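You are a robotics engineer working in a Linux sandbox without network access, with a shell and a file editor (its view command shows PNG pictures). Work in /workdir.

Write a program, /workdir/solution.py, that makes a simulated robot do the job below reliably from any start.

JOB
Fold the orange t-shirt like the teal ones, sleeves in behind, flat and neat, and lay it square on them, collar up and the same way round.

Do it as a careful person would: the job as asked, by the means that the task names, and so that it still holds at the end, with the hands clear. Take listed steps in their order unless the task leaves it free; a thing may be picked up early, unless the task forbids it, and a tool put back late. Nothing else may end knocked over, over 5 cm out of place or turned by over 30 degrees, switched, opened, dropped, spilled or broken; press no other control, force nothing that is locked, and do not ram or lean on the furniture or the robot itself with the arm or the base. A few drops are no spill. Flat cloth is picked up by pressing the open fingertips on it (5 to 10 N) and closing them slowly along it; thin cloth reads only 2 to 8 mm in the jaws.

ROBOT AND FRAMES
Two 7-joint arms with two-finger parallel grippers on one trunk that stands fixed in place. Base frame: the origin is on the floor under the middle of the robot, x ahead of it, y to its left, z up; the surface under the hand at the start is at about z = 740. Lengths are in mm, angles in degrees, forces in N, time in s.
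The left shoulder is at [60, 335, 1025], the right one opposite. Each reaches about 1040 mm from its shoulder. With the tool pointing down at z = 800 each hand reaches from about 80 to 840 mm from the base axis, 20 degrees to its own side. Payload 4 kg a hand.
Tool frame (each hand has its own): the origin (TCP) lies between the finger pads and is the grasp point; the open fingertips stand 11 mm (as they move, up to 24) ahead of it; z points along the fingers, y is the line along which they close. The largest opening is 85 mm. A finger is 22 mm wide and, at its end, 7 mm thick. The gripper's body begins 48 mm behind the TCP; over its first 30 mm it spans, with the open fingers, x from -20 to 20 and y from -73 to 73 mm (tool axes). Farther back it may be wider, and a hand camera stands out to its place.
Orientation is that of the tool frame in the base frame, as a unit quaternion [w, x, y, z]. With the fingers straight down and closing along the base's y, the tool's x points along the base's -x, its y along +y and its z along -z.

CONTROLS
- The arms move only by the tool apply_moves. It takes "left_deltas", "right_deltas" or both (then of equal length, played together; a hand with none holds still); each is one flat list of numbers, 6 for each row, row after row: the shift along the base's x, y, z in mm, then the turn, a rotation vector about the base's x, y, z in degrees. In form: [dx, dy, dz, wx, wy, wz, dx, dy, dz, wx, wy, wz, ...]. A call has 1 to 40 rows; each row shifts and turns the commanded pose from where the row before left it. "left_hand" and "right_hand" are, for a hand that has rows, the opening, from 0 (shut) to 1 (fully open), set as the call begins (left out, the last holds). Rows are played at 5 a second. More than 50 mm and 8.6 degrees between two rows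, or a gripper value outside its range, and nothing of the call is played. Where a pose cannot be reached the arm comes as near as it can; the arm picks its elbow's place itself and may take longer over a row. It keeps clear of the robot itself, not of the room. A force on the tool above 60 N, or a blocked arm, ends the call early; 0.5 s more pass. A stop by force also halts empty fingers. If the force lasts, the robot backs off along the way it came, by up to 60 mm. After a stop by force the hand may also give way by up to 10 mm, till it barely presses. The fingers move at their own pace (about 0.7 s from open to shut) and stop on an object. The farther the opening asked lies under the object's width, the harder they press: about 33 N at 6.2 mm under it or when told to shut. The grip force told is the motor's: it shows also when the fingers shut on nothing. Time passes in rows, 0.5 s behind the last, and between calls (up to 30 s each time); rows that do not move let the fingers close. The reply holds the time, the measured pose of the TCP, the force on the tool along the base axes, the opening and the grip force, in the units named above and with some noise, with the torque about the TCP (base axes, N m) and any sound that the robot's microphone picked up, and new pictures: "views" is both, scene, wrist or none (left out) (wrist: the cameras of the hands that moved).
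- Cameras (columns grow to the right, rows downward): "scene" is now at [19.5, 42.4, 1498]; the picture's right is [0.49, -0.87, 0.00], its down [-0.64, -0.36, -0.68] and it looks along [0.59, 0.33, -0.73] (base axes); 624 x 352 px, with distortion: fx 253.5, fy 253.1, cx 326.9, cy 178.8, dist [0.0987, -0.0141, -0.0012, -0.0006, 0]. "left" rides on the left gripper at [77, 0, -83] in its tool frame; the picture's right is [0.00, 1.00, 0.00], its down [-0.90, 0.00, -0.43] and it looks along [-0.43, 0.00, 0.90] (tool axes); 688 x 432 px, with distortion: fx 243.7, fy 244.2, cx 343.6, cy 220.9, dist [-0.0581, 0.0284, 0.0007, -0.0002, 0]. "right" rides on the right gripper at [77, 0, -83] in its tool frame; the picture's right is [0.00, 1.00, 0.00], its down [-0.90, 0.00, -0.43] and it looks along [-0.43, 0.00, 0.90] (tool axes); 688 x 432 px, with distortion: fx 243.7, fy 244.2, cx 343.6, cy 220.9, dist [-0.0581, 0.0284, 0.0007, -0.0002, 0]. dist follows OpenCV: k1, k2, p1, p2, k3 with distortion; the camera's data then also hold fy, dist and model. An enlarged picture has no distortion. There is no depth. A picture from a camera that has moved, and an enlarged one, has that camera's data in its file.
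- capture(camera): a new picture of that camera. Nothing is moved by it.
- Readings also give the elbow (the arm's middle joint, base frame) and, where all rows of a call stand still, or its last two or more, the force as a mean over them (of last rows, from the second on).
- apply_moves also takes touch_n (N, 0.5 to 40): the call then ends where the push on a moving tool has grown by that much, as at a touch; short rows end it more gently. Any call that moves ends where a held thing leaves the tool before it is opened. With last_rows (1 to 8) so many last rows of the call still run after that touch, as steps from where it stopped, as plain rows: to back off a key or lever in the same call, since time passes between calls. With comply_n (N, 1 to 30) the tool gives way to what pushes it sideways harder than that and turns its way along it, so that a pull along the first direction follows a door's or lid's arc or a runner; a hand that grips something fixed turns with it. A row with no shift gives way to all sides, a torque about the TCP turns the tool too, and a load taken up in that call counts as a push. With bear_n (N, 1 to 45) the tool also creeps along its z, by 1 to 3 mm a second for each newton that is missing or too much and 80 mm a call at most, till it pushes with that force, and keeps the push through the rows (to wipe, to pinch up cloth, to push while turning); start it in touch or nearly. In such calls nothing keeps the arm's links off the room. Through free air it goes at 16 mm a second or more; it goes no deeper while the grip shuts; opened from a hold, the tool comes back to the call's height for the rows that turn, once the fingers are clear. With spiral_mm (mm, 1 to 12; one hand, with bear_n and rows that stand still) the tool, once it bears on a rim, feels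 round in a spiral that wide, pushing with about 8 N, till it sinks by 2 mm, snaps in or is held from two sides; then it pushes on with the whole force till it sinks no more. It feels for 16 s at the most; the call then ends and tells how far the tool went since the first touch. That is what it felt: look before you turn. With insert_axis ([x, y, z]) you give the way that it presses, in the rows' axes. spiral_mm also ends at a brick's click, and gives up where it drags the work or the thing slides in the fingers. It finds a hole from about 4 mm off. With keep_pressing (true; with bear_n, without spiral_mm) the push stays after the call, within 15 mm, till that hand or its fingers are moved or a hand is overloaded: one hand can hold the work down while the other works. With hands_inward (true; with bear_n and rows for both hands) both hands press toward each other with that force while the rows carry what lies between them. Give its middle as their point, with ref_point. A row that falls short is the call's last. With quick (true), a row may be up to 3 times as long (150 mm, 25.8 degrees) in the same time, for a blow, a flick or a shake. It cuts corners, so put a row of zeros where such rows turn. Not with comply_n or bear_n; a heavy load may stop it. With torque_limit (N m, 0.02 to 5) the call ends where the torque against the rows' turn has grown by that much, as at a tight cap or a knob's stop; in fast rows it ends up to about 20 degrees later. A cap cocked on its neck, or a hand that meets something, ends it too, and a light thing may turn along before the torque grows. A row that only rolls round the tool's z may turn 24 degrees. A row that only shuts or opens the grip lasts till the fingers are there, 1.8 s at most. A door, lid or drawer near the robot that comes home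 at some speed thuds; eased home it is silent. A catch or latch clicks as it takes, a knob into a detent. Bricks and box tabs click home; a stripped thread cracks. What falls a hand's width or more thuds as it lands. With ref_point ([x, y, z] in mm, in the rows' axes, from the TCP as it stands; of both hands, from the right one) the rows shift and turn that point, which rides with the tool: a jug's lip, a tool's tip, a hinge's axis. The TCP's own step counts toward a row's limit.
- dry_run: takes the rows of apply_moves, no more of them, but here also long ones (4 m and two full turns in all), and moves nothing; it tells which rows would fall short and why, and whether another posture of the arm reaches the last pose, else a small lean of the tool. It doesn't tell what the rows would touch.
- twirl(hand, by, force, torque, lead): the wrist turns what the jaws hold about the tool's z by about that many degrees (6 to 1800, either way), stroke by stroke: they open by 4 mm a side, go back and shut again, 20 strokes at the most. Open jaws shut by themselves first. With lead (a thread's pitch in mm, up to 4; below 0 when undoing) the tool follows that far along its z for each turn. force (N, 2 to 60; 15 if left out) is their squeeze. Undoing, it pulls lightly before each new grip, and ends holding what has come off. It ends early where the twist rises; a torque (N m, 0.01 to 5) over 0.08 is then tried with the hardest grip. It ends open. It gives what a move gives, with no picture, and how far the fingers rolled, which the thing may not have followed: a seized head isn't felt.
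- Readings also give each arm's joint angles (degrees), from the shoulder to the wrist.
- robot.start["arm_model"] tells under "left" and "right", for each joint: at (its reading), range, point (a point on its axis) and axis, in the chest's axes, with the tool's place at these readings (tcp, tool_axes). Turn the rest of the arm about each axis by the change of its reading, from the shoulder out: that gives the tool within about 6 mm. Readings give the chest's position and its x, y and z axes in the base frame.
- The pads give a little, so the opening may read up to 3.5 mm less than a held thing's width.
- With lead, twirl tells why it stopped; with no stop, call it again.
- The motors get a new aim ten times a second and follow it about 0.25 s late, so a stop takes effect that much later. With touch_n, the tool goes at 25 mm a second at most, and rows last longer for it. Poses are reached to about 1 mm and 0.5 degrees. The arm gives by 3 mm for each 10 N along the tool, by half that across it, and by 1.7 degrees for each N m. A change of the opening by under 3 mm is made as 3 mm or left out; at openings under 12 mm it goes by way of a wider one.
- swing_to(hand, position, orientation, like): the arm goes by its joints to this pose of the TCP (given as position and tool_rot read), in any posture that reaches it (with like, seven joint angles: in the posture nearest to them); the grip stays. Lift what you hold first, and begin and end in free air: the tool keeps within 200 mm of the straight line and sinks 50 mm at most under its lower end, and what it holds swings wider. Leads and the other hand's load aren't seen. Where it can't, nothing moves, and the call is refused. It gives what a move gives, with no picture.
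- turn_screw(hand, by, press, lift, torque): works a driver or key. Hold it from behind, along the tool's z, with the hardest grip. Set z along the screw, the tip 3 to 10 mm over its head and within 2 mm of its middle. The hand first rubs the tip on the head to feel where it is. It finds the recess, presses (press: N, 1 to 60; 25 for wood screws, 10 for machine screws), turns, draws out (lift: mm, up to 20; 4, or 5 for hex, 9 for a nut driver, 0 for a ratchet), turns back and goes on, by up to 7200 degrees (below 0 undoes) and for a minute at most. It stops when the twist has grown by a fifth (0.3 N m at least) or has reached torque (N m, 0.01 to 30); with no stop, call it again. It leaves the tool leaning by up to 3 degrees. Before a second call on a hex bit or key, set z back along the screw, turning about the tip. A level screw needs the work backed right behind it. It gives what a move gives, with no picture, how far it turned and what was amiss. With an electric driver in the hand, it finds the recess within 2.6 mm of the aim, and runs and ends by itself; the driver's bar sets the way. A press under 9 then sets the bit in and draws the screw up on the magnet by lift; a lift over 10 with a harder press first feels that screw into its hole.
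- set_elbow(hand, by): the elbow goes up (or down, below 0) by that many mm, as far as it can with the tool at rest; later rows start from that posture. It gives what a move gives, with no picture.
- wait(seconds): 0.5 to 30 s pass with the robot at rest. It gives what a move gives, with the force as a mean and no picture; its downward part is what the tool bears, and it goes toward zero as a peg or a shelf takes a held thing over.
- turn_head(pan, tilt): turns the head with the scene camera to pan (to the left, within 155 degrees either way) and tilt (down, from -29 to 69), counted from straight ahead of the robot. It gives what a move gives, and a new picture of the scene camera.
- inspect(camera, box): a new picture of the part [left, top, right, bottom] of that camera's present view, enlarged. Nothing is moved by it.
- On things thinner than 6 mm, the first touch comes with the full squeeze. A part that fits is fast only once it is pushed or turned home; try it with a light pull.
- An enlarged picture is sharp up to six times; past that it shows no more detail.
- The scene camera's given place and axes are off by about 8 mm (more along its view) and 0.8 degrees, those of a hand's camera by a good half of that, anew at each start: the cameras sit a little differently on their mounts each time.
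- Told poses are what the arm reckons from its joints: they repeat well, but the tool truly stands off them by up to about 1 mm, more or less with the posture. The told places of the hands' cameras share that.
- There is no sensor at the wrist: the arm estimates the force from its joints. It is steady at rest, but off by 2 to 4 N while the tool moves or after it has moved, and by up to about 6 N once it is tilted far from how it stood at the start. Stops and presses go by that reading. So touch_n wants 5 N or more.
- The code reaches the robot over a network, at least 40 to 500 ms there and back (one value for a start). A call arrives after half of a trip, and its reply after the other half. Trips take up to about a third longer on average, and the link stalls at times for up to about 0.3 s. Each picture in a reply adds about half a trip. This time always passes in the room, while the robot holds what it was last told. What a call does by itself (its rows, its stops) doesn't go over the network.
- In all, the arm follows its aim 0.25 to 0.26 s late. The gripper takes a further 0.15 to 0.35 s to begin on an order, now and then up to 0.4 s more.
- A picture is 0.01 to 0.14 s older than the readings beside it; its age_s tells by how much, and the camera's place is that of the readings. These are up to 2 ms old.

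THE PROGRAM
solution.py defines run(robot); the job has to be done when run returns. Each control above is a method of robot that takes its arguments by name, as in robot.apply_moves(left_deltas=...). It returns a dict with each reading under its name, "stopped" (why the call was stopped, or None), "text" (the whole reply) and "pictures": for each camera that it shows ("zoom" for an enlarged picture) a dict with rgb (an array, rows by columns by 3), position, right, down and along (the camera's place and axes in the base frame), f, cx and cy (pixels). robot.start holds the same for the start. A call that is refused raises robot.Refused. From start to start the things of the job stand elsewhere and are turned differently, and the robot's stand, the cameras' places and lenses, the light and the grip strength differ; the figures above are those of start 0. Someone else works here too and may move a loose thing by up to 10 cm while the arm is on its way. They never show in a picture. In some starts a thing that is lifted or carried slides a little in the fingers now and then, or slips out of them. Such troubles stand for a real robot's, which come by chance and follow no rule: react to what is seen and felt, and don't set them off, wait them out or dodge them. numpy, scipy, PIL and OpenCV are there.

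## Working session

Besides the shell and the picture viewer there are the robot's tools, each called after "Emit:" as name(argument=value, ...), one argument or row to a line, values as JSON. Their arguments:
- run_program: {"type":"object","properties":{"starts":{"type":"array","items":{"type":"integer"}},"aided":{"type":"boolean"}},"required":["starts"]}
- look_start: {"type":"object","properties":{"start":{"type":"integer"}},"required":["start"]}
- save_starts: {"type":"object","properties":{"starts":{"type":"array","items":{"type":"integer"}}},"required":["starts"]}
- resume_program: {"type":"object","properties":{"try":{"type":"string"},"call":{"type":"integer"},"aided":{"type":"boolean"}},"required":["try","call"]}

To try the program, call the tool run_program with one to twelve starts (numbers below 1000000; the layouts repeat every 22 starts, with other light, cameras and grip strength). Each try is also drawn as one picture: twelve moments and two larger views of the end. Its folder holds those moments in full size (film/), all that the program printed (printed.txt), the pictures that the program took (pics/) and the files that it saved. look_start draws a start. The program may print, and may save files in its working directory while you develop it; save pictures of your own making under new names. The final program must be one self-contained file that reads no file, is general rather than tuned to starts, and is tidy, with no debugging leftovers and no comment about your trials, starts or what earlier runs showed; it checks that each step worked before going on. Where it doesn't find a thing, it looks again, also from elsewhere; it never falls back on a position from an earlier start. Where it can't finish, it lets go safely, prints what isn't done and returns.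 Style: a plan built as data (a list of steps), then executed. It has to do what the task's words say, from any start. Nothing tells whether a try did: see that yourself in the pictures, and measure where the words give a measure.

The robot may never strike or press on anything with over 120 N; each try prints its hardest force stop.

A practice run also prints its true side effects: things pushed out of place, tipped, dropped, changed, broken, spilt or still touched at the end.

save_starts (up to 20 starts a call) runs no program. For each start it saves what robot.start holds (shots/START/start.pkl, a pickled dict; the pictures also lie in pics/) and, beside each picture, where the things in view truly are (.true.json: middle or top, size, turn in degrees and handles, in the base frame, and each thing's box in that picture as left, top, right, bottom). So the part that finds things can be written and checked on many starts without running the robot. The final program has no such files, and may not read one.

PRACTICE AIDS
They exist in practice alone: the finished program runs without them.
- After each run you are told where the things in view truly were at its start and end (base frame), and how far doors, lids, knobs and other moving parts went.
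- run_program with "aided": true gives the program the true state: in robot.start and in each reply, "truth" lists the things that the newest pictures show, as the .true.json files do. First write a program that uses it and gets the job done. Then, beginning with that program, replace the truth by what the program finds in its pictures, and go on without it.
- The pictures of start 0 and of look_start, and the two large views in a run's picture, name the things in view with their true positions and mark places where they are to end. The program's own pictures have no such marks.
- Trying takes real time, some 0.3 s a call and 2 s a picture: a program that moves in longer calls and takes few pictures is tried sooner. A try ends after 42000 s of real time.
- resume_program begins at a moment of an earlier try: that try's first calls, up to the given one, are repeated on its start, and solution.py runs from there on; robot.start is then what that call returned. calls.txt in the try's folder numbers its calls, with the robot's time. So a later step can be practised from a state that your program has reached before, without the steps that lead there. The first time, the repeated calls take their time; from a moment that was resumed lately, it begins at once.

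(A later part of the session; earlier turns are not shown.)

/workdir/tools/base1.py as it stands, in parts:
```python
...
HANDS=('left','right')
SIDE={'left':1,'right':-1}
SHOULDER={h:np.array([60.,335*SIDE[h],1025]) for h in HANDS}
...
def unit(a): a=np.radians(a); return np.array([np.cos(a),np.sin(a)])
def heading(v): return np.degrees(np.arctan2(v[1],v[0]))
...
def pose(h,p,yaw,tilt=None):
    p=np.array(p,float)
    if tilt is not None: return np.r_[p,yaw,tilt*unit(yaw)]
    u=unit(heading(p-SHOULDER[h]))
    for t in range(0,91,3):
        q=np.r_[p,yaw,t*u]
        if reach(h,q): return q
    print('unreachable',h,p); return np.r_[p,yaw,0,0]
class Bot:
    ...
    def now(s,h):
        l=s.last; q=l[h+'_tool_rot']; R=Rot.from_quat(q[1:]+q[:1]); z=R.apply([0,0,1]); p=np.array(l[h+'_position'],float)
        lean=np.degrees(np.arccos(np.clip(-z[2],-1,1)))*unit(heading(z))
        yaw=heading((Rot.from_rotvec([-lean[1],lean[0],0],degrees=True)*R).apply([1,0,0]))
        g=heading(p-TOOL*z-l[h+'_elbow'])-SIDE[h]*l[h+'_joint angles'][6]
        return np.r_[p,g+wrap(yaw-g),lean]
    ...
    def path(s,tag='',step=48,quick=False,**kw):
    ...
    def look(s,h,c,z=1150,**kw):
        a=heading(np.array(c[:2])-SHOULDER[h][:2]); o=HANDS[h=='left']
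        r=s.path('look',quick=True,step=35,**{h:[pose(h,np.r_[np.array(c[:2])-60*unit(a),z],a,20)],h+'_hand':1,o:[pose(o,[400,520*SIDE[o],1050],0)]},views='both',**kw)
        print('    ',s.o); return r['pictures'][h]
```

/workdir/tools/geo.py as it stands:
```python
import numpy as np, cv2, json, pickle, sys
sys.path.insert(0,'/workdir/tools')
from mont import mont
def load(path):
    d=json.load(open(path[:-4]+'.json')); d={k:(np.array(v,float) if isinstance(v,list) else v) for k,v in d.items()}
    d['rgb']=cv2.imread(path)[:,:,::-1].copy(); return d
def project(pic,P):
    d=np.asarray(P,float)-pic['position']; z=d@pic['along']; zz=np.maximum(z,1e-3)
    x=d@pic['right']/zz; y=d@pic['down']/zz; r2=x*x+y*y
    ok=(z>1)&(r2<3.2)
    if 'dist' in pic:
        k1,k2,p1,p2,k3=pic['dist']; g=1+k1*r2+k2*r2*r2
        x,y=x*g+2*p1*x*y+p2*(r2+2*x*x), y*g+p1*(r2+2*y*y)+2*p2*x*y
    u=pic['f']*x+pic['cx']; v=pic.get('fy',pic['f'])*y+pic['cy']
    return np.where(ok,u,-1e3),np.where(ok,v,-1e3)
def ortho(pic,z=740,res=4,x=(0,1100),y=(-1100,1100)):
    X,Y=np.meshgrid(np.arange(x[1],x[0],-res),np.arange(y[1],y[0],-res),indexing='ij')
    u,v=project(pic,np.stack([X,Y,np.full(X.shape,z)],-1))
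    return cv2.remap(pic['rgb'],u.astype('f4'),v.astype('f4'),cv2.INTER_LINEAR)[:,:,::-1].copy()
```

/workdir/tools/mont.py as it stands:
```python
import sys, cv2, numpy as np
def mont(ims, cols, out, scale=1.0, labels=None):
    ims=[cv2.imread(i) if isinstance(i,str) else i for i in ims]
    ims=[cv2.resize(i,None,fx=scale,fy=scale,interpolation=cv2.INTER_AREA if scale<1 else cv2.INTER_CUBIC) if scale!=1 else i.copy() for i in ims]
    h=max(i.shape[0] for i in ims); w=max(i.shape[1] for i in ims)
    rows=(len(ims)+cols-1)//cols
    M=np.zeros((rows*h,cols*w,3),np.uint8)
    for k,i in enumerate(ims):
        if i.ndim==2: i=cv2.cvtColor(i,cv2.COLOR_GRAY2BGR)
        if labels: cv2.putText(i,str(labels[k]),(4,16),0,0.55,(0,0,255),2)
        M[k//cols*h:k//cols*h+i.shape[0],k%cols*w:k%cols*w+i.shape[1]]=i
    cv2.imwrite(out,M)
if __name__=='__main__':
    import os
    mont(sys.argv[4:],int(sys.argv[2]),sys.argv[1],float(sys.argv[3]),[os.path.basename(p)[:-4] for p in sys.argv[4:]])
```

```bash
cd /workdir; head -20 runs/007_start2/printed.txt | cut -c1-330; ls runs/007_start2/pics/*.png | xargs -n1 basename | tr '\n' ' '; python3 -c "
import sys,glob; sys.path.insert(0,'tools')
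from geo import *
L=[load(p) for p in sorted(glob.glob('runs/007_start2/pics/*left.png'))[1:]]
mont([ortho(p,750,0.9,(250,750),(-150,400)) for p in L if p['position'][2]>1000]+sorted(glob.glob('runs/007_start2/pics/*scene.png'))[1:4]+[p['rgb'][:,40:-40,::-1] for p in L+[load(p) for p in sorted(glob.glob('runs/007_start2/pics/*right.png'))[1:]] if p['position'][2]<1000][:3],3,'view/a.png')"
```

```text
[0s t=64.9] start  l:[427, 197, 1150, -21, 19, -7] F[-2, 0, -1] w85.1 j3=-9 r:[401, -519, 1049, 0, 0, 0] F[0, 1, 0] w38.1 j3=28
[6s t=69.6]   l:[600, 298, 900, -55, 0, 0] F[-1, -1, 0] w33.7 j3=-7 r:[654, 76, 900, -100, 7, 5] F[-2, 0, 0] w34.0 j3=34
[25s t=72.2] down  l:[600, 299, 766, -55, 0, 0] F[0, 0, 0] w33.7 j3=-6 r:[652, 76, 766, -100, 0, 0] F[3, -1, 1] w34.0 j3=31
[115s t=78.0] shut  l:[601, 298, 766, -55, 0, 0] F[0, -2, 7] w6.7 j3=-6 r:[653, 76, 767, -100, 0, 0] F[-1, 0, 8] w2.2 j3=31
[163s t=81.8] lift  l:[458, 220, 1216, -80, 3, -1] F[1, -1, 0] w3.3 j3=-17 r:[501, -21, 1212, -80, 10, 7] F[0, 0, 0] w2.2 j3=34
     {'name': 'orange t-shirt', 'centre': [484.0, 116.0, 1042.0], 'corners': [[412.0, 249.0, 874.0], [475.0, -87.0, 1105.0], [526.0, -72.0, 1066.0], [480.0, 292.0, 1107.0]], 'top_z': 1209.0, 'own_corners': [[483.0, -16.0, 819.0], [405.0, 236.0, 845.0], [494.0, 265.0, 1115.0], [476.0, -88.0, 1117.0]], 'lies_open': 0.15, 'neck': [
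[201s t=85.6] turn  l:[379, -190, 1189, 0, 9, -16] F[-1, 0, -1] w3.3 j3=9 r:[620, -190, 1192, 0, 12, 3] F[-2, 0, -1] w2.2 j3=20
     {'name': 'orange t-shirt', 'centre': [494.0, -187.0, 1019.0], 'corners': [[352.0, -219.0, 853.0], [667.0, -233.0, 1089.0], [678.0, -186.0, 1043.0], [322.0, -153.0, 1076.0]], 'top_z': 1185.0, 'own_corners': [[629.0, -205.0, 801.0], [368.0, -225.0, 815.0], [359.0, -151.0, 1084.0], [654.0, -240.0, 1095.0]], 'lies_open': 0.14, 
[243s t=89.2] lay  l:[377, 271, 775, 0, 0, 0] F[0, 0, -1] w3.3 j3=5 r:[622, 269, 775, 0, 16, 17] F[-3, -3, 1] w2.2 j3=16
     {'name': 'orange t-shirt', 'centre': [493.0, 131.0, 746.0], 'corners': [[339.0, -84.0, 748.0], [641.0, -91.0, 748.0], [655.0, 272.0, 753.0], [337.0, 274.0, 761.0]], 'top_z': 772.0, 'own_corners': [[633.0, -92.0, 754.0], [340.0, -80.0, 758.0], [344.0, 207.0, 741.0], [654.0, 183.0, 757.0]], 'lies_open': 0.85, 'neck': [494.0, 
[260s t=90.8] open  l:[377, 271, 775, 0, 0, 0] F[0, -2, -1] w34.4 j3=6 r:[622, 268, 775, 0, 16, 17] F[0, 0, 0] w34.4 j3=16
[270s t=91.9] up  l:[378, 280, 850, 0, 0, 0] F[0, -1, 0] w34.4 j3=10 r:[622, 280, 850, 0, 18, 20] F[-1, 0, 1] w34.4 j3=16
     {'name': 'orange t-shirt', 'centre': [493.0, 131.0, 745.0], 'corners': [[339.0, -84.0, 748.0], [641.0, -91.0, 748.0], [651.0, 272.0, 753.0], [336.0, 273.0, 763.0]], 'top_z': 772.0, 'own_corners': [[633.0, -92.0, 754.0], [339.0, -80.0, 758.0], [344.0, 207.0, 741.0], [653.0, 183.0, 757.0]], 'lies_open': 0.87, 'neck': [491.0, 
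[278s t=95.5] look  l:[439, 156, 1150, -25, 18, -8] F[0, 0, 0] w85.1 j3=2 r:[402, -519, 1050, 0, 0, 0] F[0, 0, -1] w34.4 j3=30
     {'name': 'orange t-shirt', 'centre': [493.0, 131.0, 745.0], 'corners': [[339.0, -84.0, 748.0], [641.0, -91.0, 748.0], [651.0, 272.0, 753.0], [336.0, 273.0, 763.0]], 'top_z': 772.0, 'own_corners': [[633.0, -92.0, 754.0], [339.0, -80.0, 758.0], [344.0, 207.0, 741.0], [653.0, 183.0, 757.0]], 'lies_open': 0.87, 'neck': [491.0, 
[281s t=98.8]   l:[369, 192, 880, -1, 0, 0] F[-1, -2, 0] w34.0 j3=6 r:[353, -66, 880, -1, 0, 0] F[-1, 1, 1] w34.4 j3=7
[296s t=101.1] down  l:[369, 192, 767, 0, 0, 0] F[0, -1, 2] w34.0 j3=3 r:[353, -63, 766, -1, 0, 0] F[0, 0, 0] w34.4 j3=5
[381s t=106.8] shut  l:[369, 190, 767, -1, 0, 0] F[-1, -4, 6] w4.4 j3=3 r:[353, -60, 766, 0, 0, 0] F[-1, 2, 7] w5.2 j3=4
[424s t=109.5] fold  l:[426, 190, 779, -1, 0, 0] F[0, -6, 0] w4.4 j3=4 r:[434, -65, 779, -1, 0, 0] F[-1, 3, 1] w5.2 j3=5
[454s t=111.7] open  l:[426, 192, 779, -1, 0, 0] F[0, 0, 1] w34.0 j3=4 r:[434, -65, 779, -1, 0, 0] F[0, -1, 0] w34.0 j3=5
039_left.png 039_right.png 039_scene.png 045_scene.png 046_scene.png 047_scene.png 050_left.png 050_right.png 050_scene.png 056_left.png 056_right.png 056_scene.png 059_left.png 059_right.png 059_scene.png 064_left.png 064_right.png 064_scene.png 067_left.png 067_right.png 067_scene.png 
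```

View /workdir/view/a.png

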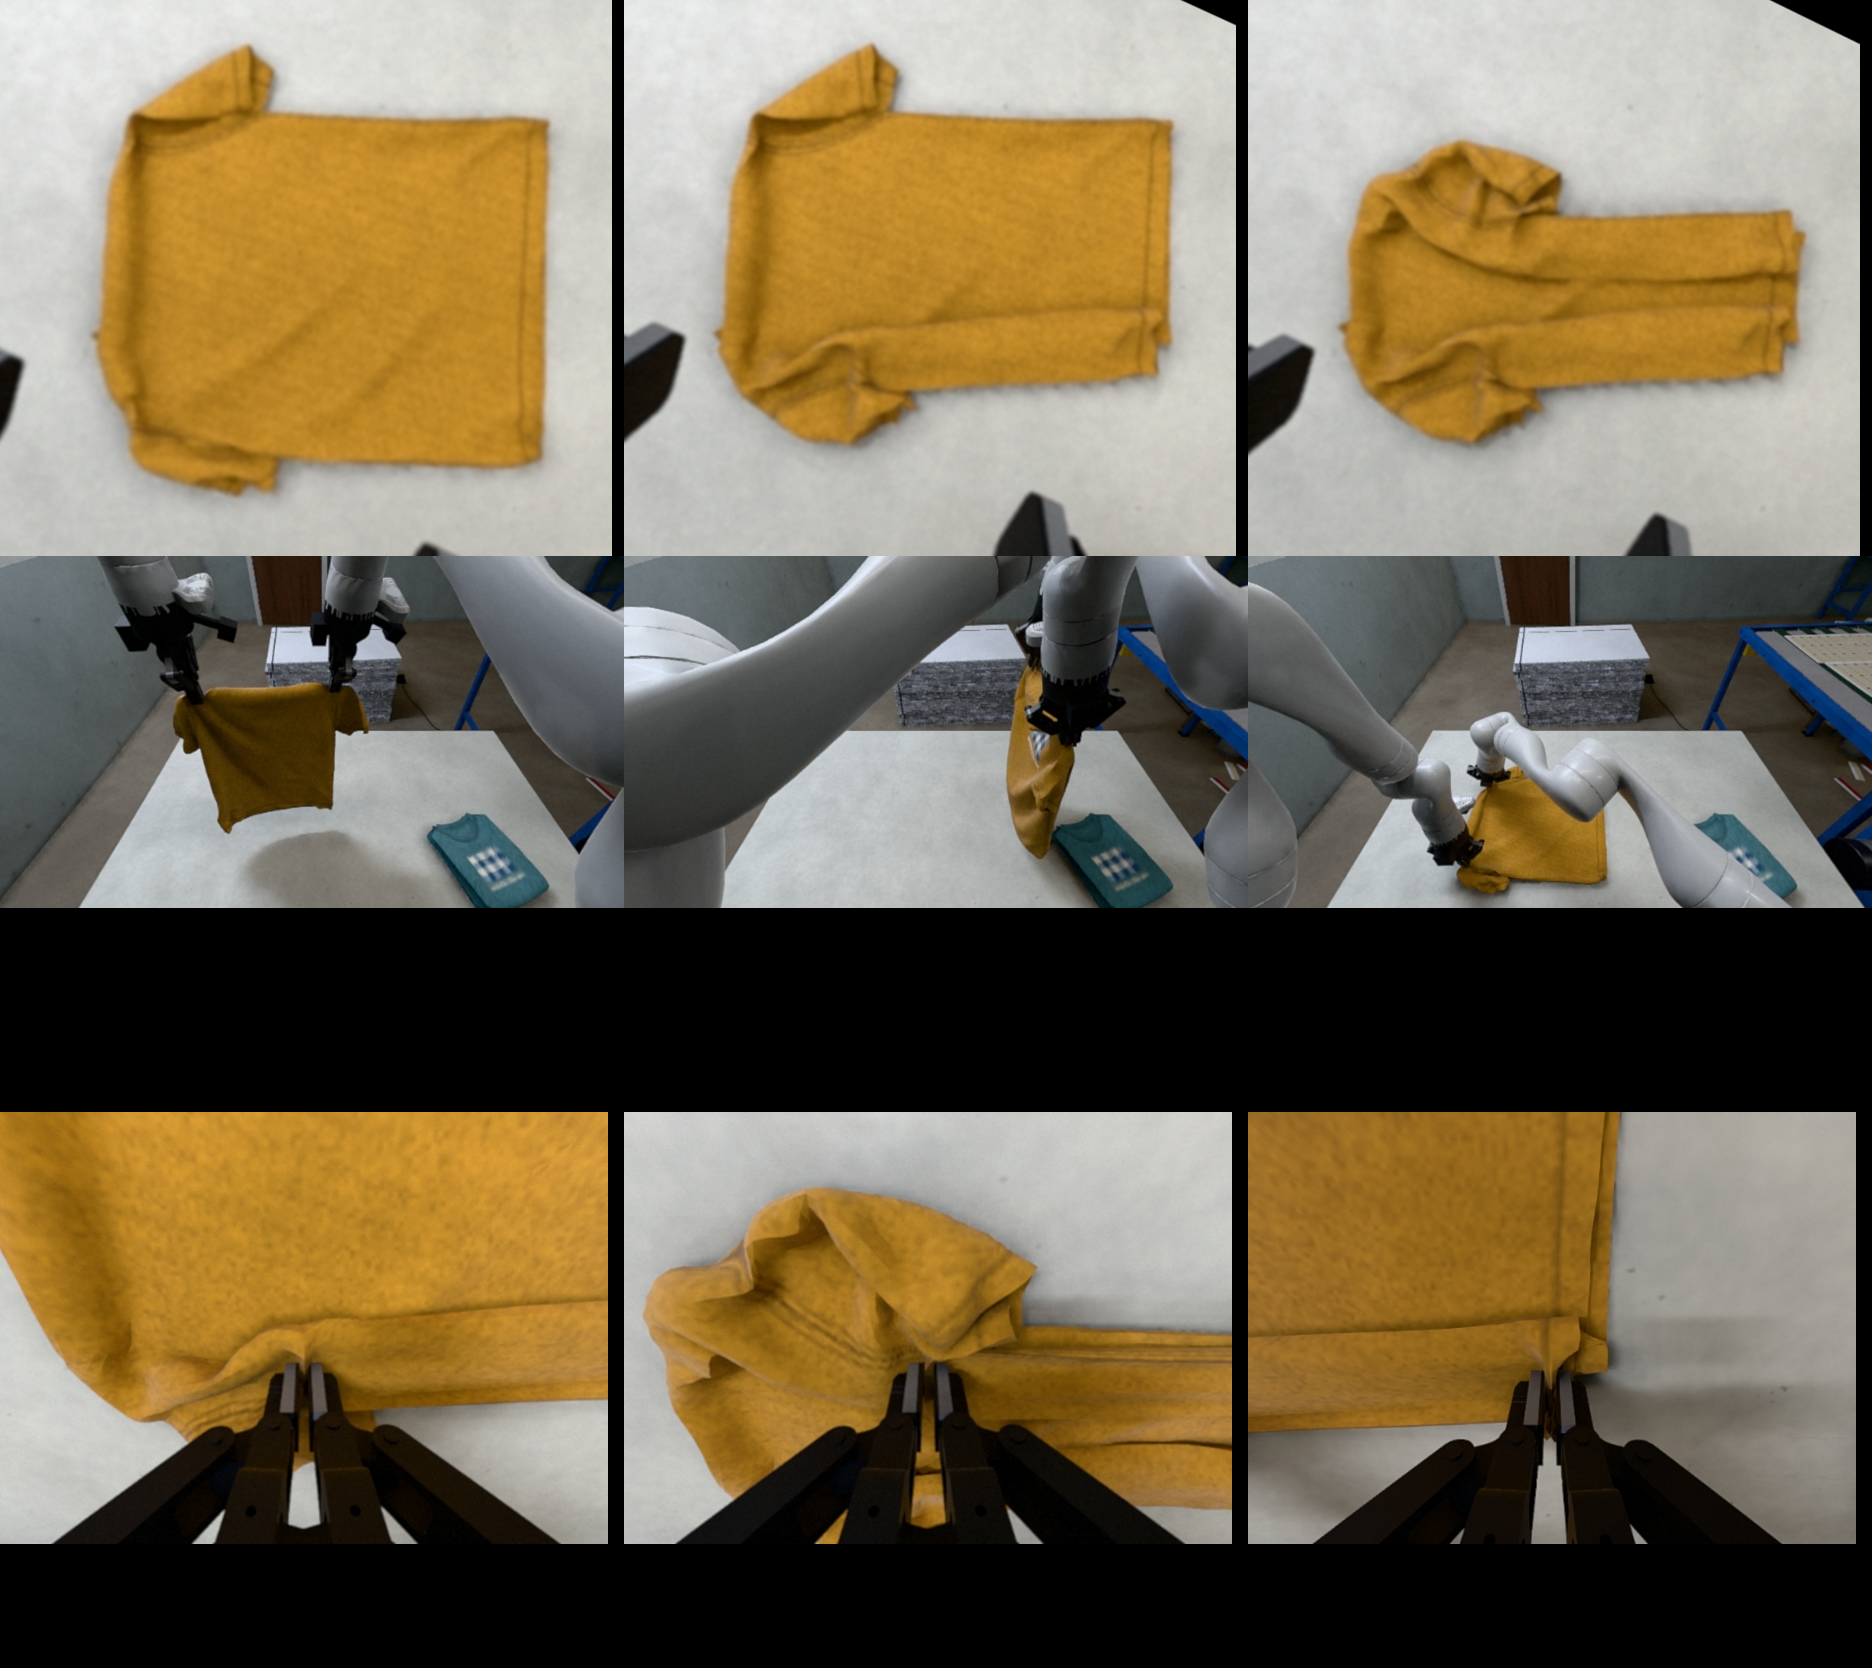

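```bash
cd /workdir && cat tools/base1.py - > solution.py <<'E'
def run(robot):
    b=Bot(robot); print('wall',time.time())
    y0={h:b.now(h)[3] for h in HANDS}
    robot.turn_head(pan=0,tilt=56)
    r=b.path('s1',quick=True,step=30,views='wrist',**{h:[pose(h,[430,330*SIDE[h],1150],y0[h]/2,0)]*2 for h in HANDS})
    r=b.path('s2',quick=True,step=30,views='both',**{h:[pose(h,[470,380*SIDE[h],1200],0,15)]*2 for h in HANDS})
    T=r['truth']; print('TRUTH',T)
    pc=np.array([t for t in T if 'teal' in t['name']][0]['centre'])
    h='left' if pc[1]>0 else 'right'
    a=heading(pc-SHOULDER[h])
    for d,t in((60,0),(-120,30)):
        for s in(-1,1):
            b.path('pile',quick=True,step=30,views='wrist',**{h:[pose(h,np.r_[pc[:2]+d*unit(a)+s*110*unit(a+90),960],a,t if t else None)]*2})
    c=b.o['centre']; h='left' if c[1]>0 else 'right'
    b.look(h,c,1000)
    print('wall',time.time())
E
```

```text
(no output)
```

Emit:
run_program(
  starts=[0,1,3,6,7,9,11,13,15,16,18,20],
  aided=true,
)

```text
start 0: the program crashed; ended at 7 s after 3 calls; force stops 0; side effects: none; picture: runs/008_start0/film.png
truly, at the start (base frame, mm): orange t-shirt middle [577.0, 426.0, 775.0], its own corners (two of the hem, then the upper outer ends) [[574.0, 380.0, 743.0], [588.0, 419.0, 741.0], [656.0, 458.0, 741.0], [472.0, 425.0, 741.0]], the middle of its top edge [572.0, 481.0, 746.0], 21% lying open; folded teal t-shirt middle [637.0, -76.0, 771.0], turned -66.0 degrees; folded teal t-shirt middle [644.0, -69.0, 750.0], turned -68.0 degrees
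truly, at the end (base frame, mm): orange t-shirt middle [577.0, 426.0, 775.0], its own corners (two of the hem, then the upper outer ends) [[574.0, 380.0, 743.0], [588.0, 419.0, 741.0], [656.0, 458.0, 741.0], [472.0, 425.0, 741.0]], the middle of its top edge [572.0, 481.0, 746.0], 21% lying open
[0s t=0.0] start  l:[405, 527, 1107, 180, 0, 0] F[0, 0, 0] w85.1 j3=45 r:[451, 86, 1068, 180, 0, 0] F[0, 0, 0] w85.1 j3=2
wall 1798708910.160703
[10s t=4.2] s1  l:[430, 330, 1150, 90, 0, 0] F[-1, 0, 0] w85.1 j3=23 r:[430, -329, 1150, 90, 0, 0] F[-1, -1, 0] w85.1 j3=26
[16s t=6.9] s2  l:[470, 380, 1200, 0, 15, 0] F[-2, -1, -1] w85.1 j3=-29 r:[470, -380, 1200, 0, 15, 0] F[-1, 1, -2] w85.1 j3=39
TRUTH [{'name': 'orange t-shirt', 'centre': [577.0, 426.0, 775.0], 'corners': [[464.0, 405.0, 742.0], [587.0, 337.0, 742.0], [687.0, 464.0, 751.0], [545.0, 536.0, 741.0]], 'top_z': 858.0, 'own_corners': [[574.0, 380.0, 743.0], [588.0, 419.0, 741.0], [656.0, 458.0, 741.0], [472.0, 425.0, 741.0]], 'lies_open': 0.21, 'neck': [572.0, 481.0, 746.0]}]
Traceback (most recent call last):
  File "solution.py", line 80, in run
    pc=np.array([t for t in T if 'teal' in t['name']][0]['centre'])
                ~~~~~~~~~~~~~~~~~~~~~~~~~~~~~~~~~~~~~^^^
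IndexError: list index out of range

start 1: the program crashed; ended at 7 s after 3 calls; force stops 0; side effects: none; picture: runs/008_start1/film.png
truly, at the start (base frame, mm): orange t-shirt middle [484.0, -248.0, 775.0], its own corners (two of the hem, then the upper outer ends) [[494.0, -293.0, 743.0], [497.0, -251.0, 741.0], [551.0, -195.0, 741.0], [384.0, -278.0, 741.0]], the middle of its top edge [464.0, -196.0, 746.0], 21% lying open; folded teal t-shirt middle [373.0, -551.0, 771.0], turned -83.0 degrees; folded teal t-shirt middle [385.0, -541.0, 750.0], turned -85.0 degrees
truly, at the end (base frame, mm): orange t-shirt middle [484.0, -248.0, 775.0], its own corners (two of the hem, then the upper outer ends) [[494.0, -293.0, 743.0], [497.0, -251.0, 741.0], [551.0, -195.0, 741.0], [384.0, -278.0, 741.0]], the middle of its top edge [464.0, -196.0, 746.0], 21% lying open
[0s t=0.0] start  l:[537, -83, 1011, -180, 0, 0] F[0, 0, 0] w85.1 j3=4 r:[364, -469, 1073, -180, 0, 0] F[0, 0, 0] w85.1 j3=27
wall 1798708934.8364744
[7s t=3.8] s1  l:[430, 330, 1150, -90, 0, 0] F[1, 1, -1] w85.1 j3=28 r:[430, -330, 1149, -90, 0, 0] F[-1, 0, 0] w85.1 j3=-16
[11s t=6.4] s2  l:[471, 380, 1200, 0, 15, 0] F[-1, 1, 1] w85.1 j3=36 r:[469, -380, 1200, 0, 15, 0] F[-2, 0, 0] w85.1 j3=-82
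TRUTH [{'name': 'orange t-shirt', 'centre': [484.0, -248.0, 775.0], 'corners': [[385.0, -306.0, 745.0], [518.0, -331.0, 742.0], [579.0, -181.0, 751.0], [422.0, -152.0, 741.0]], 'top_z': 858.0, 'own_corners': [[494.0, -293.0, 743.0], [497.0, -251.0, 741.0], [551.0, -195.0, 741.0], [384.0, -278.0, 741.0]], 'lies_open': 0.21, 'neck': [464.0, -196.0, 746.0]}]
Traceback (most recent call last):
  File "solution.py", line 80, in run
    pc=np.array([t for t in T if 'teal' in t['name']][0]['centre'])
                ~~~~~~~~~~~~~~~~~~~~~~~~~~~~~~~~~~~~~^^^
IndexError: list index out of range

start 3: the program crashed; ended at 6 s after 3 calls; force stops 0; side effects: none; picture: runs/008_start3/film.png
truly, at the start (base frame, mm): orange t-shirt middle [561.0, -367.0, 775.0], its own corners (two of the hem, then the upper outer ends) [[572.0, -412.0, 743.0], [574.0, -370.0, 741.0], [627.0, -313.0, 741.0], [461.0, -399.0, 741.0]], the middle of its top edge [540.0, -315.0, 746.0], 20% lying open; folded teal t-shirt middle [614.0, -637.0, 771.0], turned -67.0 degrees; folded teal t-shirt middle [621.0, -630.0, 750.0], turned -70.0 degrees
truly, at the end (base frame, mm): orange t-shirt middle [561.0, -367.0, 775.0], its own corners (two of the hem, then the upper outer ends) [[572.0, -412.0, 743.0], [574.0, -370.0, 741.0], [627.0, -313.0, 741.0], [461.0, -399.0, 741.0]], the middle of its top edge [540.0, -315.0, 746.0], 20% lying open
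[0s t=0.0] start  l:[373, -43, 986, -180, 0, 0] F[0, 0, 0] w85.1 j3=-3 r:[478, -492, 1079, -180, 0, 0] F[0, 0, 0] w85.1 j3=52
wall 1798708935.0093973
[6s t=3.4] s1  l:[430, 330, 1150, -90, 0, 0] F[0, 0, -1] w85.1 j3=22 r:[430, -330, 1151, -90, 0, 0] F[-1, 0, 2] w85.1 j3=32
[11s t=6.0] s2  l:[470, 380, 1200, 0, 15, 0] F[0, 1, -1] w85.1 j3=36 r:[471, -380, 1199, 0, 15, 0] F[-1, 0, 2] w85.1 j3=-22
TRUTH [{'name': 'orange t-shirt', 'centre': [561.0, -367.0, 775.0], 'corners': [[459.0, -420.0, 742.0], [597.0, -449.0, 742.0], [655.0, -298.0, 751.0], [498.0, -272.0, 741.0]], 'top_z': 858.0, 'own_corners': [[572.0, -412.0, 743.0], [574.0, -370.0, 741.0], [627.0, -313.0, 741.0], [461.0, -399.0, 741.0]], 'lies_open': 0.2, 'neck': [540.0, -315.0, 746.0]}]
Traceback (most recent call last):
  File "solution.py", line 80, in run
    pc=np.array([t for t in T if 'teal' in t['name']][0]['centre'])
                ~~~~~~~~~~~~~~~~~~~~~~~~~~~~~~~~~~~~~^^^
IndexError: list index out of range

start 6: the program ran to its end; ended at 21 s after 8 calls; force stops 0; side effects: none; picture: runs/008_start6/film.png
truly, at the start (base frame, mm): orange t-shirt middle [544.0, -128.0, 775.0], its own corners (two of the hem, then the upper outer ends) [[548.0, -174.0, 743.0], [557.0, -133.0, 741.0], [618.0, -85.0, 741.0], [441.0, -143.0, 741.0]], the middle of its top edge [532.0, -74.0, 746.0], 21% lying open; folded teal t-shirt middle [539.0, -402.0, 771.0], turned -95.0 degrees; folded teal t-shirt middle [549.0, -404.0, 750.0], turned -98.0 degrees
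truly, at the end (base frame, mm): orange t-shirt middle [544.0, -128.0, 775.0], its own corners (two of the hem, then the upper outer ends) [[548.0, -174.0, 743.0], [557.0, -133.0, 741.0], [618.0, -85.0, 741.0], [441.0, -143.0, 741.0]], the middle of its top edge [532.0, -74.0, 746.0], 21% lying open; folded teal t-shirt middle [539.0, -402.0, 771.0], turned -95.0 degrees; folded teal t-shirt middle [549.0, -404.0, 750.0], turned -98.0 degrees
[0s t=0.0] start  l:[451, 89, 1033, -180, 0, 0] F[0, 0, 0] w85.1 j3=-29 r:[486, -243, 1032, 180, 0, 0] F[0, 0, 0] w85.1 j3=-62
wall 1798708932.171363
[7s t=3.9] s1  l:[429, 331, 1150, -90, 0, 0] F[1, 0, -1] w85.1 j3=-7 r:[429, -330, 1150, 90, 0, 0] F[-2, -1, 2] w85.1 j3=-31
[12s t=6.6] s2  l:[470, 379, 1201, 0, 15, 0] F[0, 0, -1] w85.1 j3=2 r:[471, -380, 1200, 0, 15, 0] F[-1, 1, 0] w85.1 j3=6
TRUTH [{'name': 'orange t-shirt', 'centre': [544.0, -128.0, 775.0], 'corners': [[435.0, -164.0, 742.0], [567.0, -215.0, 742.0], [648.0, -75.0, 751.0], [497.0, -24.0, 741.0]], 'top_z': 858.0, 'own_corners': [[548.0, -174.0, 743.0], [557.0, -133.0, 741.0], [618.0, -85.0, 741.0], [441.0, -143.0, 741.0]], 'lies_open': 0.21, 'neck': [532.0, -74.0, 746.0]}, {'name': 'folded teal t-shirt', 'centre': [539.0, -402.0, 771.0], 'size': [189.0, 229.0, 21.0], 'yaw': -95.0, 'tilt': 0, 'foot_top_z': [761.0, 782.0]}]
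[15s t=9.0] pile  l:[470, 379, 1201, 0, 15, 0] F[2, 0, 0] w85.1 j3=2 r:[583, -519, 960, -8, 0, 0] F[-1, -1, 1] w85.1 j3=11
[18s t=10.9] pile  l:[470, 379, 1201, 0, 15, 0] F[2, 0, 0] w85.1 j3=2 r:[614, -301, 960, -8, 0, 0] F[-2, 0, 2] w85.1 j3=9
[22s t=14.0] pile  l:[471, 379, 1200, 0, 15, 0] F[2, 0, 0] w85.1 j3=2 r:[405, -496, 960, -8, 30, -4] F[0, 1, 3] w85.1 j3=12
[27s t=17.6] pile  l:[470, 379, 1200, 0, 15, 0] F[1, 1, 0] w85.1 j3=2 r:[436, -276, 961, -8, 30, -4] F[-1, 0, 2] w85.1 j3=-25
[32s t=20.1] look  l:[401, 520, 1051, 0, 0, 0] F[0, 2, -1] w85.1 j3=11 r:[489, -153, 999, 23, 18, 8] F[-2, 2, 2] w85.1 j3=-49
     {'name': 'orange t-shirt', 'centre': [544.0, -128.0, 775.0], 'corners': [[435.0, -164.0, 742.0], [567.0, -215.0, 742.0], [648.0, -75.0, 751.0], [497.0, -24.0, 741.0]], 'top_z': 858.0, 'own_corners': [[548.0, -174.0, 743.0], [557.0, -133.0, 741.0], [618.0, -85.0, 741.0], [441.0, -143.0, 741.0]], 'lies_open': 0.21, 'neck': [532.0, -74.0, 746.0]}
wall 1798708963.9028614

start 7: the program crashed; ended at 7 s after 3 calls; force stops 0; side effects: none; picture: runs/008_start7/film.png
truly, at the start (base frame, mm): orange t-shirt middle [515.0, -30.0, 775.0], its own corners (two of the hem, then the upper outer ends) [[503.0, -74.0, 743.0], [524.0, -39.0, 741.0], [599.0, -14.0, 741.0], [412.0, -10.0, 741.0]], the middle of its top edge [521.0, 25.0, 746.0], 20% lying open; folded teal t-shirt middle [573.0, -489.0, 771.0], turned -87.0 degrees; folded teal t-shirt middle [584.0, -483.0, 750.0], turned -90.0 degrees
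truly, at the end (base frame, mm): orange t-shirt middle [515.0, -30.0, 775.0], its own corners (two of the hem, then the upper outer ends) [[503.0, -74.0, 743.0], [524.0, -39.0, 741.0], [599.0, -14.0, 741.0], [412.0, -10.0, 741.0]], the middle of its top edge [521.0, 25.0, 746.0], 20% lying open
[0s t=0.0] start  l:[510, 188, 1050, -180, 0, 0] F[0, 0, 0] w85.2 j3=-31 r:[442, -316, 1062, 180, 0, 0] F[0, 0, 0] w85.2 j3=-90
wall 1798708936.3375428
[7s t=3.5] s1  l:[430, 330, 1150, -90, 0, 0] F[0, -1, 1] w85.2 j3=-13 r:[430, -330, 1150, 90, 0, 0] F[0, 1, -1] w85.2 j3=-24
[12s t=6.1] s2  l:[470, 380, 1200, 0, 15, 0] F[0, 0, 0] w85.2 j3=7 r:[470, -381, 1199, 0, 15, 0] F[0, 2, -1] w85.2 j3=6
TRUTH [{'name': 'orange t-shirt', 'centre': [515.0, -30.0, 775.0], 'corners': [[400.0, -35.0, 745.0], [507.0, -119.0, 742.0], [630.0, -14.0, 751.0], [504.0, 84.0, 741.0]], 'top_z': 858.0, 'own_corners': [[503.0, -74.0, 743.0], [524.0, -39.0, 741.0], [599.0, -14.0, 741.0], [412.0, -10.0, 741.0]], 'lies_open': 0.2, 'neck': [521.0, 25.0, 746.0]}]
Traceback (most recent call last):
  File "solution.py", line 80, in run
    pc=np.array([t for t in T if 'teal' in t['name']][0]['centre'])
                ~~~~~~~~~~~~~~~~~~~~~~~~~~~~~~~~~~~~~^^^
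IndexError: list index out of range

start 9: the program crashed; ended at 7 s after 3 calls; force stops 0; side effects: none; picture: runs/008_start9/film.png
truly, at the start (base frame, mm): orange t-shirt middle [587.0, -131.0, 775.0], its own corners (two of the hem, then the upper outer ends) [[583.0, -177.0, 743.0], [598.0, -138.0, 741.0], [667.0, -100.0, 741.0], [482.0, -129.0, 741.0]], the middle of its top edge [584.0, -75.0, 746.0], 21% lying open; folded teal t-shirt middle [610.0, -425.0, 771.0], turned -118.0 degrees; folded teal t-shirt middle [618.0, -421.0, 750.0], turned -121.0 degrees
truly, at the end (base frame, mm): orange t-shirt middle [587.0, -131.0, 775.0], its own corners (two of the hem, then the upper outer ends) [[583.0, -177.0, 743.0], [598.0, -138.0, 741.0], [667.0, -100.0, 741.0], [482.0, -129.0, 741.0]], the middle of its top edge [584.0, -75.0, 746.0], 21% lying open
[0s t=0.0] start  l:[452, 85, 1114, -180, 0, 0] F[0, 0, 0] w85.2 j3=-19 r:[449, -306, 1044, 180, 0, 0] F[0, 0, 0] w85.2 j3=-89
wall 1798708910.3380482
[8s t=3.9] s1  l:[430, 331, 1150, -90, 0, 0] F[0, 0, 0] w85.2 j3=3 r:[430, -330, 1150, 90, 0, 0] F[1, 0, 1] w85.2 j3=-23
[14s t=6.7] s2  l:[469, 379, 1199, 0, 15, 0] F[0, 0, -1] w85.2 j3=12 r:[470, -380, 1200, 0, 15, 0] F[0, 0, 0] w85.2 j3=5
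TRUTH [{'name': 'orange t-shirt', 'centre': [587.0, -131.0, 775.0], 'corners': [[473.0, -149.0, 742.0], [594.0, -220.0, 742.0], [698.0, -95.0, 751.0], [557.0, -20.0, 741.0]], 'top_z': 858.0, 'own_corners': [[583.0, -177.0, 743.0], [598.0, -138.0, 741.0], [667.0, -100.0, 741.0], [482.0, -129.0, 741.0]], 'lies_open': 0.21, 'neck': [584.0, -75.0, 746.0]}]
Traceback (most recent call last):
  File "solution.py", line 80, in run
    pc=np.array([t for t in T if 'teal' in t['name']][0]['centre'])
                ~~~~~~~~~~~~~~~~~~~~~~~~~~~~~~~~~~~~~^^^
IndexError: list index out of range

start 11: the program crashed; ended at 6 s after 3 calls; force stops 0; side effects: none; picture: runs/008_start11/film.png
truly, at the start (base frame, mm): orange t-shirt middle [665.0, -389.0, 775.0], its own corners (two of the hem, then the upper outer ends) [[662.0, -343.0, 743.0], [654.0, -384.0, 741.0], [591.0, -432.0, 741.0], [769.0, -374.0, 741.0]], the middle of its top edge [677.0, -443.0, 746.0], 21% lying open; folded teal t-shirt middle [569.0, -14.0, 771.0], turned 114.0 degrees; folded teal t-shirt middle [561.0, -20.0, 750.0], turned 111.0 degrees
truly, at the end (base frame, mm): orange t-shirt middle [665.0, -389.0, 775.0], its own corners (two of the hem, then the upper outer ends) [[662.0, -343.0, 743.0], [654.0, -384.0, 741.0], [591.0, -432.0, 741.0], [769.0, -374.0, 741.0]], the middle of its top edge [677.0, -443.0, 746.0], 21% lying open
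[0s t=0.0] start  l:[452, -87, 1089, -180, 0, 0] F[0, 0, 0] w85.3 j3=-11 r:[446, -606, 1052, -180, 0, 0] F[0, 0, 0] w85.3 j3=26
wall 1798708909.9131517
[10s t=3.5] s1  l:[429, 330, 1150, -90, 0, 0] F[1, -2, 1] w85.3 j3=10 r:[430, -330, 1150, -90, 0, 0] F[3, 1, -1] w85.3 j3=4
[15s t=6.0] s2  l:[470, 381, 1200, 0, 15, 0] F[0, -2, 0] w85.3 j3=25 r:[471, -380, 1200, 0, 15, 0] F[2, -1, 0] w85.3 j3=-54
TRUTH [{'name': 'orange t-shirt', 'centre': [665.0, -389.0, 775.0], 'corners': [[775.0, -353.0, 742.0], [644.0, -302.0, 742.0], [562.0, -441.0, 751.0], [712.0, -493.0, 741.0]], 'top_z': 858.0, 'own_corners': [[662.0, -343.0, 743.0], [654.0, -384.0, 741.0], [591.0, -432.0, 741.0], [769.0, -374.0, 741.0]], 'lies_open': 0.21, 'neck': [677.0, -443.0, 746.0]}]
Traceback (most recent call last):
  File "solution.py", line 80, in run
    pc=np.array([t for t in T if 'teal' in t['name']][0]['centre'])
                ~~~~~~~~~~~~~~~~~~~~~~~~~~~~~~~~~~~~~^^^
IndexError: list index out of range

start 13: the program crashed; ended at 8 s after 3 calls; force stops 0; side effects: none; picture: runs/008_start13/film.png
truly, at the start (base frame, mm): orange t-shirt middle [399.0, 56.0, 775.0], its own corners (two of the hem, then the upper outer ends) [[406.0, 10.0, 743.0], [411.0, 51.0, 741.0], [469.0, 104.0, 741.0], [297.0, 33.0, 741.0]], the middle of its top edge [383.0, 109.0, 746.0], 21% lying open; folded teal t-shirt middle [368.0, -247.0, 771.0], turned -91.0 degrees; folded teal t-shirt middle [378.0, -244.0, 750.0], turned -93.0 degrees
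truly, at the end (base frame, mm): orange t-shirt middle [399.0, 56.0, 775.0], its own corners (two of the hem, then the upper outer ends) [[406.0, 10.0, 743.0], [411.0, 51.0, 741.0], [469.0, 104.0, 741.0], [297.0, 33.0, 741.0]], the middle of its top edge [383.0, 109.0, 746.0], 21% lying open
[0s t=0.0] start  l:[477, 261, 1076, -180, 0, 0] F[0, 0, 0] w85.1 j3=-59 r:[443, -124, 1115, 180, 0, 0] F[0, 0, 0] w85.1 j3=-32
wall 1798708908.2703938
[8s t=4.0] s1  l:[429, 329, 1151, -90, 0, 0] F[1, 0, 0] w85.1 j3=-6 r:[430, -330, 1150, 90, 0, 0] F[0, -4, -3] w85.1 j3=-11
[14s t=6.9] s2  l:[470, 381, 1200, 0, 15, 0] F[0, 1, 0] w85.1 j3=4 r:[470, -380, 1200, 0, 14, 0] F[1, -1, 0] w85.1 j3=5
TRUTH [{'name': 'orange t-shirt', 'centre': [399.0, 56.0, 775.0], 'corners': [[292.0, 11.0, 742.0], [427.0, -30.0, 742.0], [498.0, 116.0, 751.0], [344.0, 156.0, 741.0]], 'top_z': 858.0, 'own_corners': [[406.0, 10.0, 743.0], [411.0, 51.0, 741.0], [469.0, 104.0, 741.0], [297.0, 33.0, 741.0]], 'lies_open': 0.21, 'neck': [383.0, 109.0, 746.0]}]
Traceback (most recent call last):
  File "solution.py", line 80, in run
    pc=np.array([t for t in T if 'teal' in t['name']][0]['centre'])
                ~~~~~~~~~~~~~~~~~~~~~~~~~~~~~~~~~~~~~^^^
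IndexError: list index out of range

start 15: the program crashed; ended at 8 s after 3 calls; force stops 0; side effects: none; picture: runs/008_start15/film.png
truly, at the start (base frame, mm): orange t-shirt middle [451.0, 9.0, 775.0], its own corners (two of the hem, then the upper outer ends) [[443.0, -37.0, 743.0], [461.0, 1.0, 741.0], [532.0, 33.0, 741.0], [346.0, 18.0, 741.0]], the middle of its top edge [451.0, 64.0, 746.0], 20% lying open; folded teal t-shirt middle [521.0, -217.0, 771.0], turned -84.0 degrees; folded teal t-shirt middle [533.0, -209.0, 750.0], turned -87.0 degrees
truly, at the end (base frame, mm): orange t-shirt middle [451.0, 9.0, 775.0], its own corners (two of the hem, then the upper outer ends) [[443.0, -37.0, 743.0], [461.0, 1.0, 741.0], [532.0, 33.0, 741.0], [346.0, 18.0, 741.0]], the middle of its top edge [451.0, 64.0, 746.0], 20% lying open
[0s t=0.0] start  l:[506, 275, 1034, -180, 0, 0] F[0, 0, 0] w85.3 j3=-77 r:[440, -131, 1071, 180, 0, 0] F[0, 0, 0] w85.3 j3=-38
wall 1798708908.8109457
[9s t=3.9] s1  l:[430, 330, 1150, -90, 0, 0] F[-1, -1, -1] w85.3 j3=-12 r:[430, -330, 1150, 90, 0, 0] F[1, 0, -2] w85.3 j3=-17
[15s t=7.0] s2  l:[470, 380, 1200, 0, 15, 0] F[-1, 0, -1] w85.3 j3=3 r:[470, -380, 1200, 0, 15, 0] F[3, 1, 0] w85.3 j3=2
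TRUTH [{'name': 'orange t-shirt', 'centre': [451.0, 9.0, 775.0], 'corners': [[336.0, -1.0, 742.0], [451.0, -81.0, 742.0], [564.0, 36.0, 751.0], [429.0, 121.0, 741.0]], 'top_z': 858.0, 'own_corners': [[443.0, -37.0, 743.0], [461.0, 1.0, 741.0], [532.0, 33.0, 741.0], [346.0, 18.0, 741.0]], 'lies_open': 0.2, 'neck': [451.0, 64.0, 746.0]}]
Traceback (most recent call last):
  File "solution.py", line 80, in run
    pc=np.array([t for t in T if 'teal' in t['name']][0]['centre'])
                ~~~~~~~~~~~~~~~~~~~~~~~~~~~~~~~~~~~~~^^^
IndexError: list index out of range

start 16: the program crashed; ended at 6 s after 3 calls; force stops 0; side effects: none; picture: runs/008_start16/film.png
truly, at the start (base frame, mm): orange t-shirt middle [579.0, -344.0, 775.0], its own corners (two of the hem, then the upper outer ends) [[582.0, -390.0, 743.0], [591.0, -349.0, 741.0], [652.0, -301.0, 741.0], [475.0, -360.0, 741.0]], the middle of its top edge [566.0, -290.0, 746.0], 21% lying open
truly, at the end (base frame, mm): orange t-shirt middle [579.0, -344.0, 775.0], its own corners (two of the hem, then the upper outer ends) [[582.0, -390.0, 743.0], [591.0, -349.0, 741.0], [652.0, -301.0, 741.0], [475.0, -360.0, 741.0]], the middle of its top edge [566.0, -290.0, 746.0], 21% lying open
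[0s t=0.0] start  l:[376, -7, 1034, -180, 0, 0] F[0, 0, 0] w85.3 j3=-23 r:[262, -377, 1054, -180, 0, 0] F[0, 0, 0] w85.3 j3=-44
wall 1798708910.4637396
[7s t=3.4] s1  l:[430, 331, 1150, -90, 0, 0] F[0, -2, 1] w85.3 j3=2 r:[430, -330, 1150, -90, 0, 0] F[-1, 0, -1] w85.3 j3=-72
[12s t=5.7] s2  l:[470, 379, 1201, 0, 15, 0] F[0, -1, -1] w85.3 j3=11 r:[470, -380, 1201, 0, 15, 0] F[1, 0, -2] w85.3 j3=-107
TRUTH [{'name': 'orange t-shirt', 'centre': [579.0, -344.0, 775.0], 'corners': [[470.0, -381.0, 742.0], [601.0, -431.0, 742.0], [682.0, -290.0, 751.0], [531.0, -240.0, 741.0]], 'top_z': 858.0, 'own_corners': [[582.0, -390.0, 743.0], [591.0, -349.0, 741.0], [652.0, -301.0, 741.0], [475.0, -360.0, 741.0]], 'lies_open': 0.21, 'neck': [566.0, -290.0, 746.0]}]
Traceback (most recent call last):
  File "solution.py", line 80, in run
    pc=np.array([t for t in T if 'teal' in t['name']][0]['centre'])
                ~~~~~~~~~~~~~~~~~~~~~~~~~~~~~~~~~~~~~^^^
IndexError: list index out of range

start 18: the program ran to its end; ended at 21 s after 8 calls; force stops 0; side effects: none; picture: runs/008_start18/film.png
truly, at the start (base frame, mm): orange t-shirt middle [628.0, -129.0, 775.0], its own corners (two of the hem, then the upper outer ends) [[636.0, -174.0, 743.0], [640.0, -133.0, 741.0], [697.0, -78.0, 741.0], [527.0, -155.0, 741.0]], the middle of its top edge [610.0, -77.0, 746.0], 21% lying open; folded teal t-shirt middle [546.0, -364.0, 771.0], turned -108.0 degrees; folded teal t-shirt middle [556.0, -362.0, 750.0], turned -110.0 degrees
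truly, at the end (base frame, mm): orange t-shirt middle [628.0, -129.0, 775.0], its own corners (two of the hem, then the upper outer ends) [[636.0, -174.0, 743.0], [640.0, -133.0, 741.0], [697.0, -78.0, 741.0], [527.0, -155.0, 741.0]], the middle of its top edge [610.0, -77.0, 746.0], 21% lying open; folded teal t-shirt middle [546.0, -364.0, 771.0], turned -108.0 degrees; folded teal t-shirt middle [556.0, -362.0, 750.0], turned -110.0 degrees
[0s t=0.0] start  l:[516, 171, 1040, -180, 0, 0] F[0, 0, 0] w85.2 j3=-25 r:[450, -304, 1075, 180, 0, 0] F[0, 0, 0] w85.2 j3=-86
wall 1798708931.9049773
[7s t=3.7] s1  l:[430, 331, 1150, -90, 0, 0] F[0, -1, 0] w85.2 j3=-6 r:[430, -331, 1150, 90, 0, 0] F[-1, 1, 0] w85.2 j3=-18
[11s t=6.5] s2  l:[470, 379, 1200, 0, 15, 0] F[1, -1, 0] w85.2 j3=3 r:[470, -379, 1200, 0, 15, 0] F[1, -1, -1] w85.2 j3=2
TRUTH [{'name': 'orange t-shirt', 'centre': [628.0, -129.0, 775.0], 'corners': [[523.0, -177.0, 742.0], [659.0, -213.0, 742.0], [725.0, -66.0, 751.0], [570.0, -30.0, 741.0]], 'top_z': 858.0, 'own_corners': [[636.0, -174.0, 743.0], [640.0, -133.0, 741.0], [697.0, -78.0, 741.0], [527.0, -155.0, 741.0]], 'lies_open': 0.21, 'neck': [610.0, -77.0, 746.0]}, {'name': 'folded teal t-shirt', 'centre': [546.0, -364.0, 771.0], 'size': [189.0, 229.0, 21.0], 'yaw': -108.0, 'tilt': 0, 'foot_top_z': [761.0, 782.0]}]
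[15s t=8.8] pile  l:[470, 379, 1200, 0, 15, 0] F[1, 0, 2] w85.2 j3=3 r:[600, -478, 960, -3, 0, 0] F[0, 0, 1] w85.2 j3=5
[18s t=10.6] pile  l:[470, 379, 1200, 0, 15, 0] F[1, -1, 2] w85.2 j3=3 r:[612, -258, 960, -3, 0, 0] F[-1, 1, 2] w85.2 j3=4
[22s t=13.7] pile  l:[470, 379, 1200, 0, 15, 0] F[0, -2, 1] w85.2 j3=3 r:[420, -467, 960, -3, 30, -2] F[1, -1, 0] w85.2 j3=-5
[27s t=17.3] pile  l:[470, 379, 1200, 0, 15, 0] F[-1, -1, 1] w85.2 j3=3 r:[434, -246, 961, -3, 30, -1] F[1, -1, 1] w85.2 j3=-35
[31s t=20.0] look  l:[401, 520, 1050, 0, 0, 0] F[-2, 0, -1] w85.2 j3=19 r:[571, -150, 999, 20, 19, 7] F[1, 0, 0] w85.2 j3=-46
     {'name': 'orange t-shirt', 'centre': [628.0, -129.0, 775.0], 'corners': [[523.0, -177.0, 742.0], [659.0, -213.0, 742.0], [725.0, -66.0, 751.0], [570.0, -30.0, 741.0]], 'top_z': 858.0, 'own_corners': [[636.0, -174.0, 743.0], [640.0, -133.0, 741.0], [697.0, -78.0, 741.0], [527.0, -155.0, 741.0]], 'lies_open': 0.21, 'neck': [610.0, -77.0, 746.0]}
wall 1798708963.2380219

start 20: the program crashed; ended at 6 s after 3 calls; force stops 0; side effects: none; picture: runs/008_start20/film.png
truly, at the start (base frame, mm): orange t-shirt middle [662.0, -381.0, 775.0], its own corners (two of the hem, then the upper outer ends) [[654.0, -336.0, 743.0], [650.0, -377.0, 741.0], [592.0, -431.0, 741.0], [764.0, -356.0, 741.0]], the middle of its top edge [679.0, -433.0, 746.0], 20% lying open; folded teal t-shirt middle [608.0, 85.0, 771.0], turned 88.0 degrees; folded teal t-shirt middle [598.0, 84.0, 750.0], turned 85.0 degrees
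truly, at the end (base frame, mm): orange t-shirt middle [662.0, -381.0, 775.0], its own corners (two of the hem, then the upper outer ends) [[654.0, -336.0, 743.0], [650.0, -377.0, 741.0], [592.0, -431.0, 741.0], [764.0, -356.0, 741.0]], the middle of its top edge [679.0, -433.0, 746.0], 20% lying open
[0s t=0.0] start  l:[374, -43, 1030, -180, 0, 0] F[0, 0, 0] w85.2 j3=6 r:[469, -500, 1025, -180, 0, 0] F[0, 0, 0] w85.2 j3=43
wall 1798708932.7372355
[8s t=3.4] s1  l:[430, 332, 1151, -90, 0, 0] F[0, 1, -1] w85.2 j3=34 r:[429, -329, 1150, -90, 0, 0] F[-1, 1, 0] w85.2 j3=23
[13s t=6.2] s2  l:[470, 379, 1200, 0, 15, 0] F[-1, -1, 0] w85.2 j3=92 r:[471, -381, 1200, 0, 15, 0] F[-1, -2, 0] w85.2 j3=-30
TRUTH [{'name': 'orange t-shirt', 'centre': [662.0, -381.0, 775.0], 'corners': [[767.0, -334.0, 742.0], [632.0, -296.0, 742.0], [564.0, -443.0, 751.0], [719.0, -480.0, 741.0]], 'top_z': 858.0, 'own_corners': [[654.0, -336.0, 743.0], [650.0, -377.0, 741.0], [592.0, -431.0, 741.0], [764.0, -356.0, 741.0]], 'lies_open': 0.2, 'neck': [679.0, -433.0, 746.0]}]
Traceback (most recent call last):
  File "solution.py", line 80, in run
    pc=np.array([t for t in T if 'teal' in t['name']][0]['centre'])
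                ~~~~~~~~~~~~~~~~~~~~~~~~~~~~~~~~~~~~~^^^
IndexError: list index out of range
```

```bash
cd /workdir && ls runs/008_start6/pics/*.png | xargs -n1 basename | tr '\n' ' '; python3 tools/mont.py view/a.png 5 0.55 $(for s in 0 13 16 20; do ls runs/008_start$s/pics/*.png | tail -5; done) $(ls runs/008_start6/pics/*right.png | tail -5)
```

```text
000_left.png 000_right.png 000_scene.png 001_scene.png 002_left.png 002_right.png 003_left.png 003_right.png 003_scene.png 004_right.png 005_right.png 006_right.png 008_right.png 009_left.png 009_right.png 009_scene.png 
```

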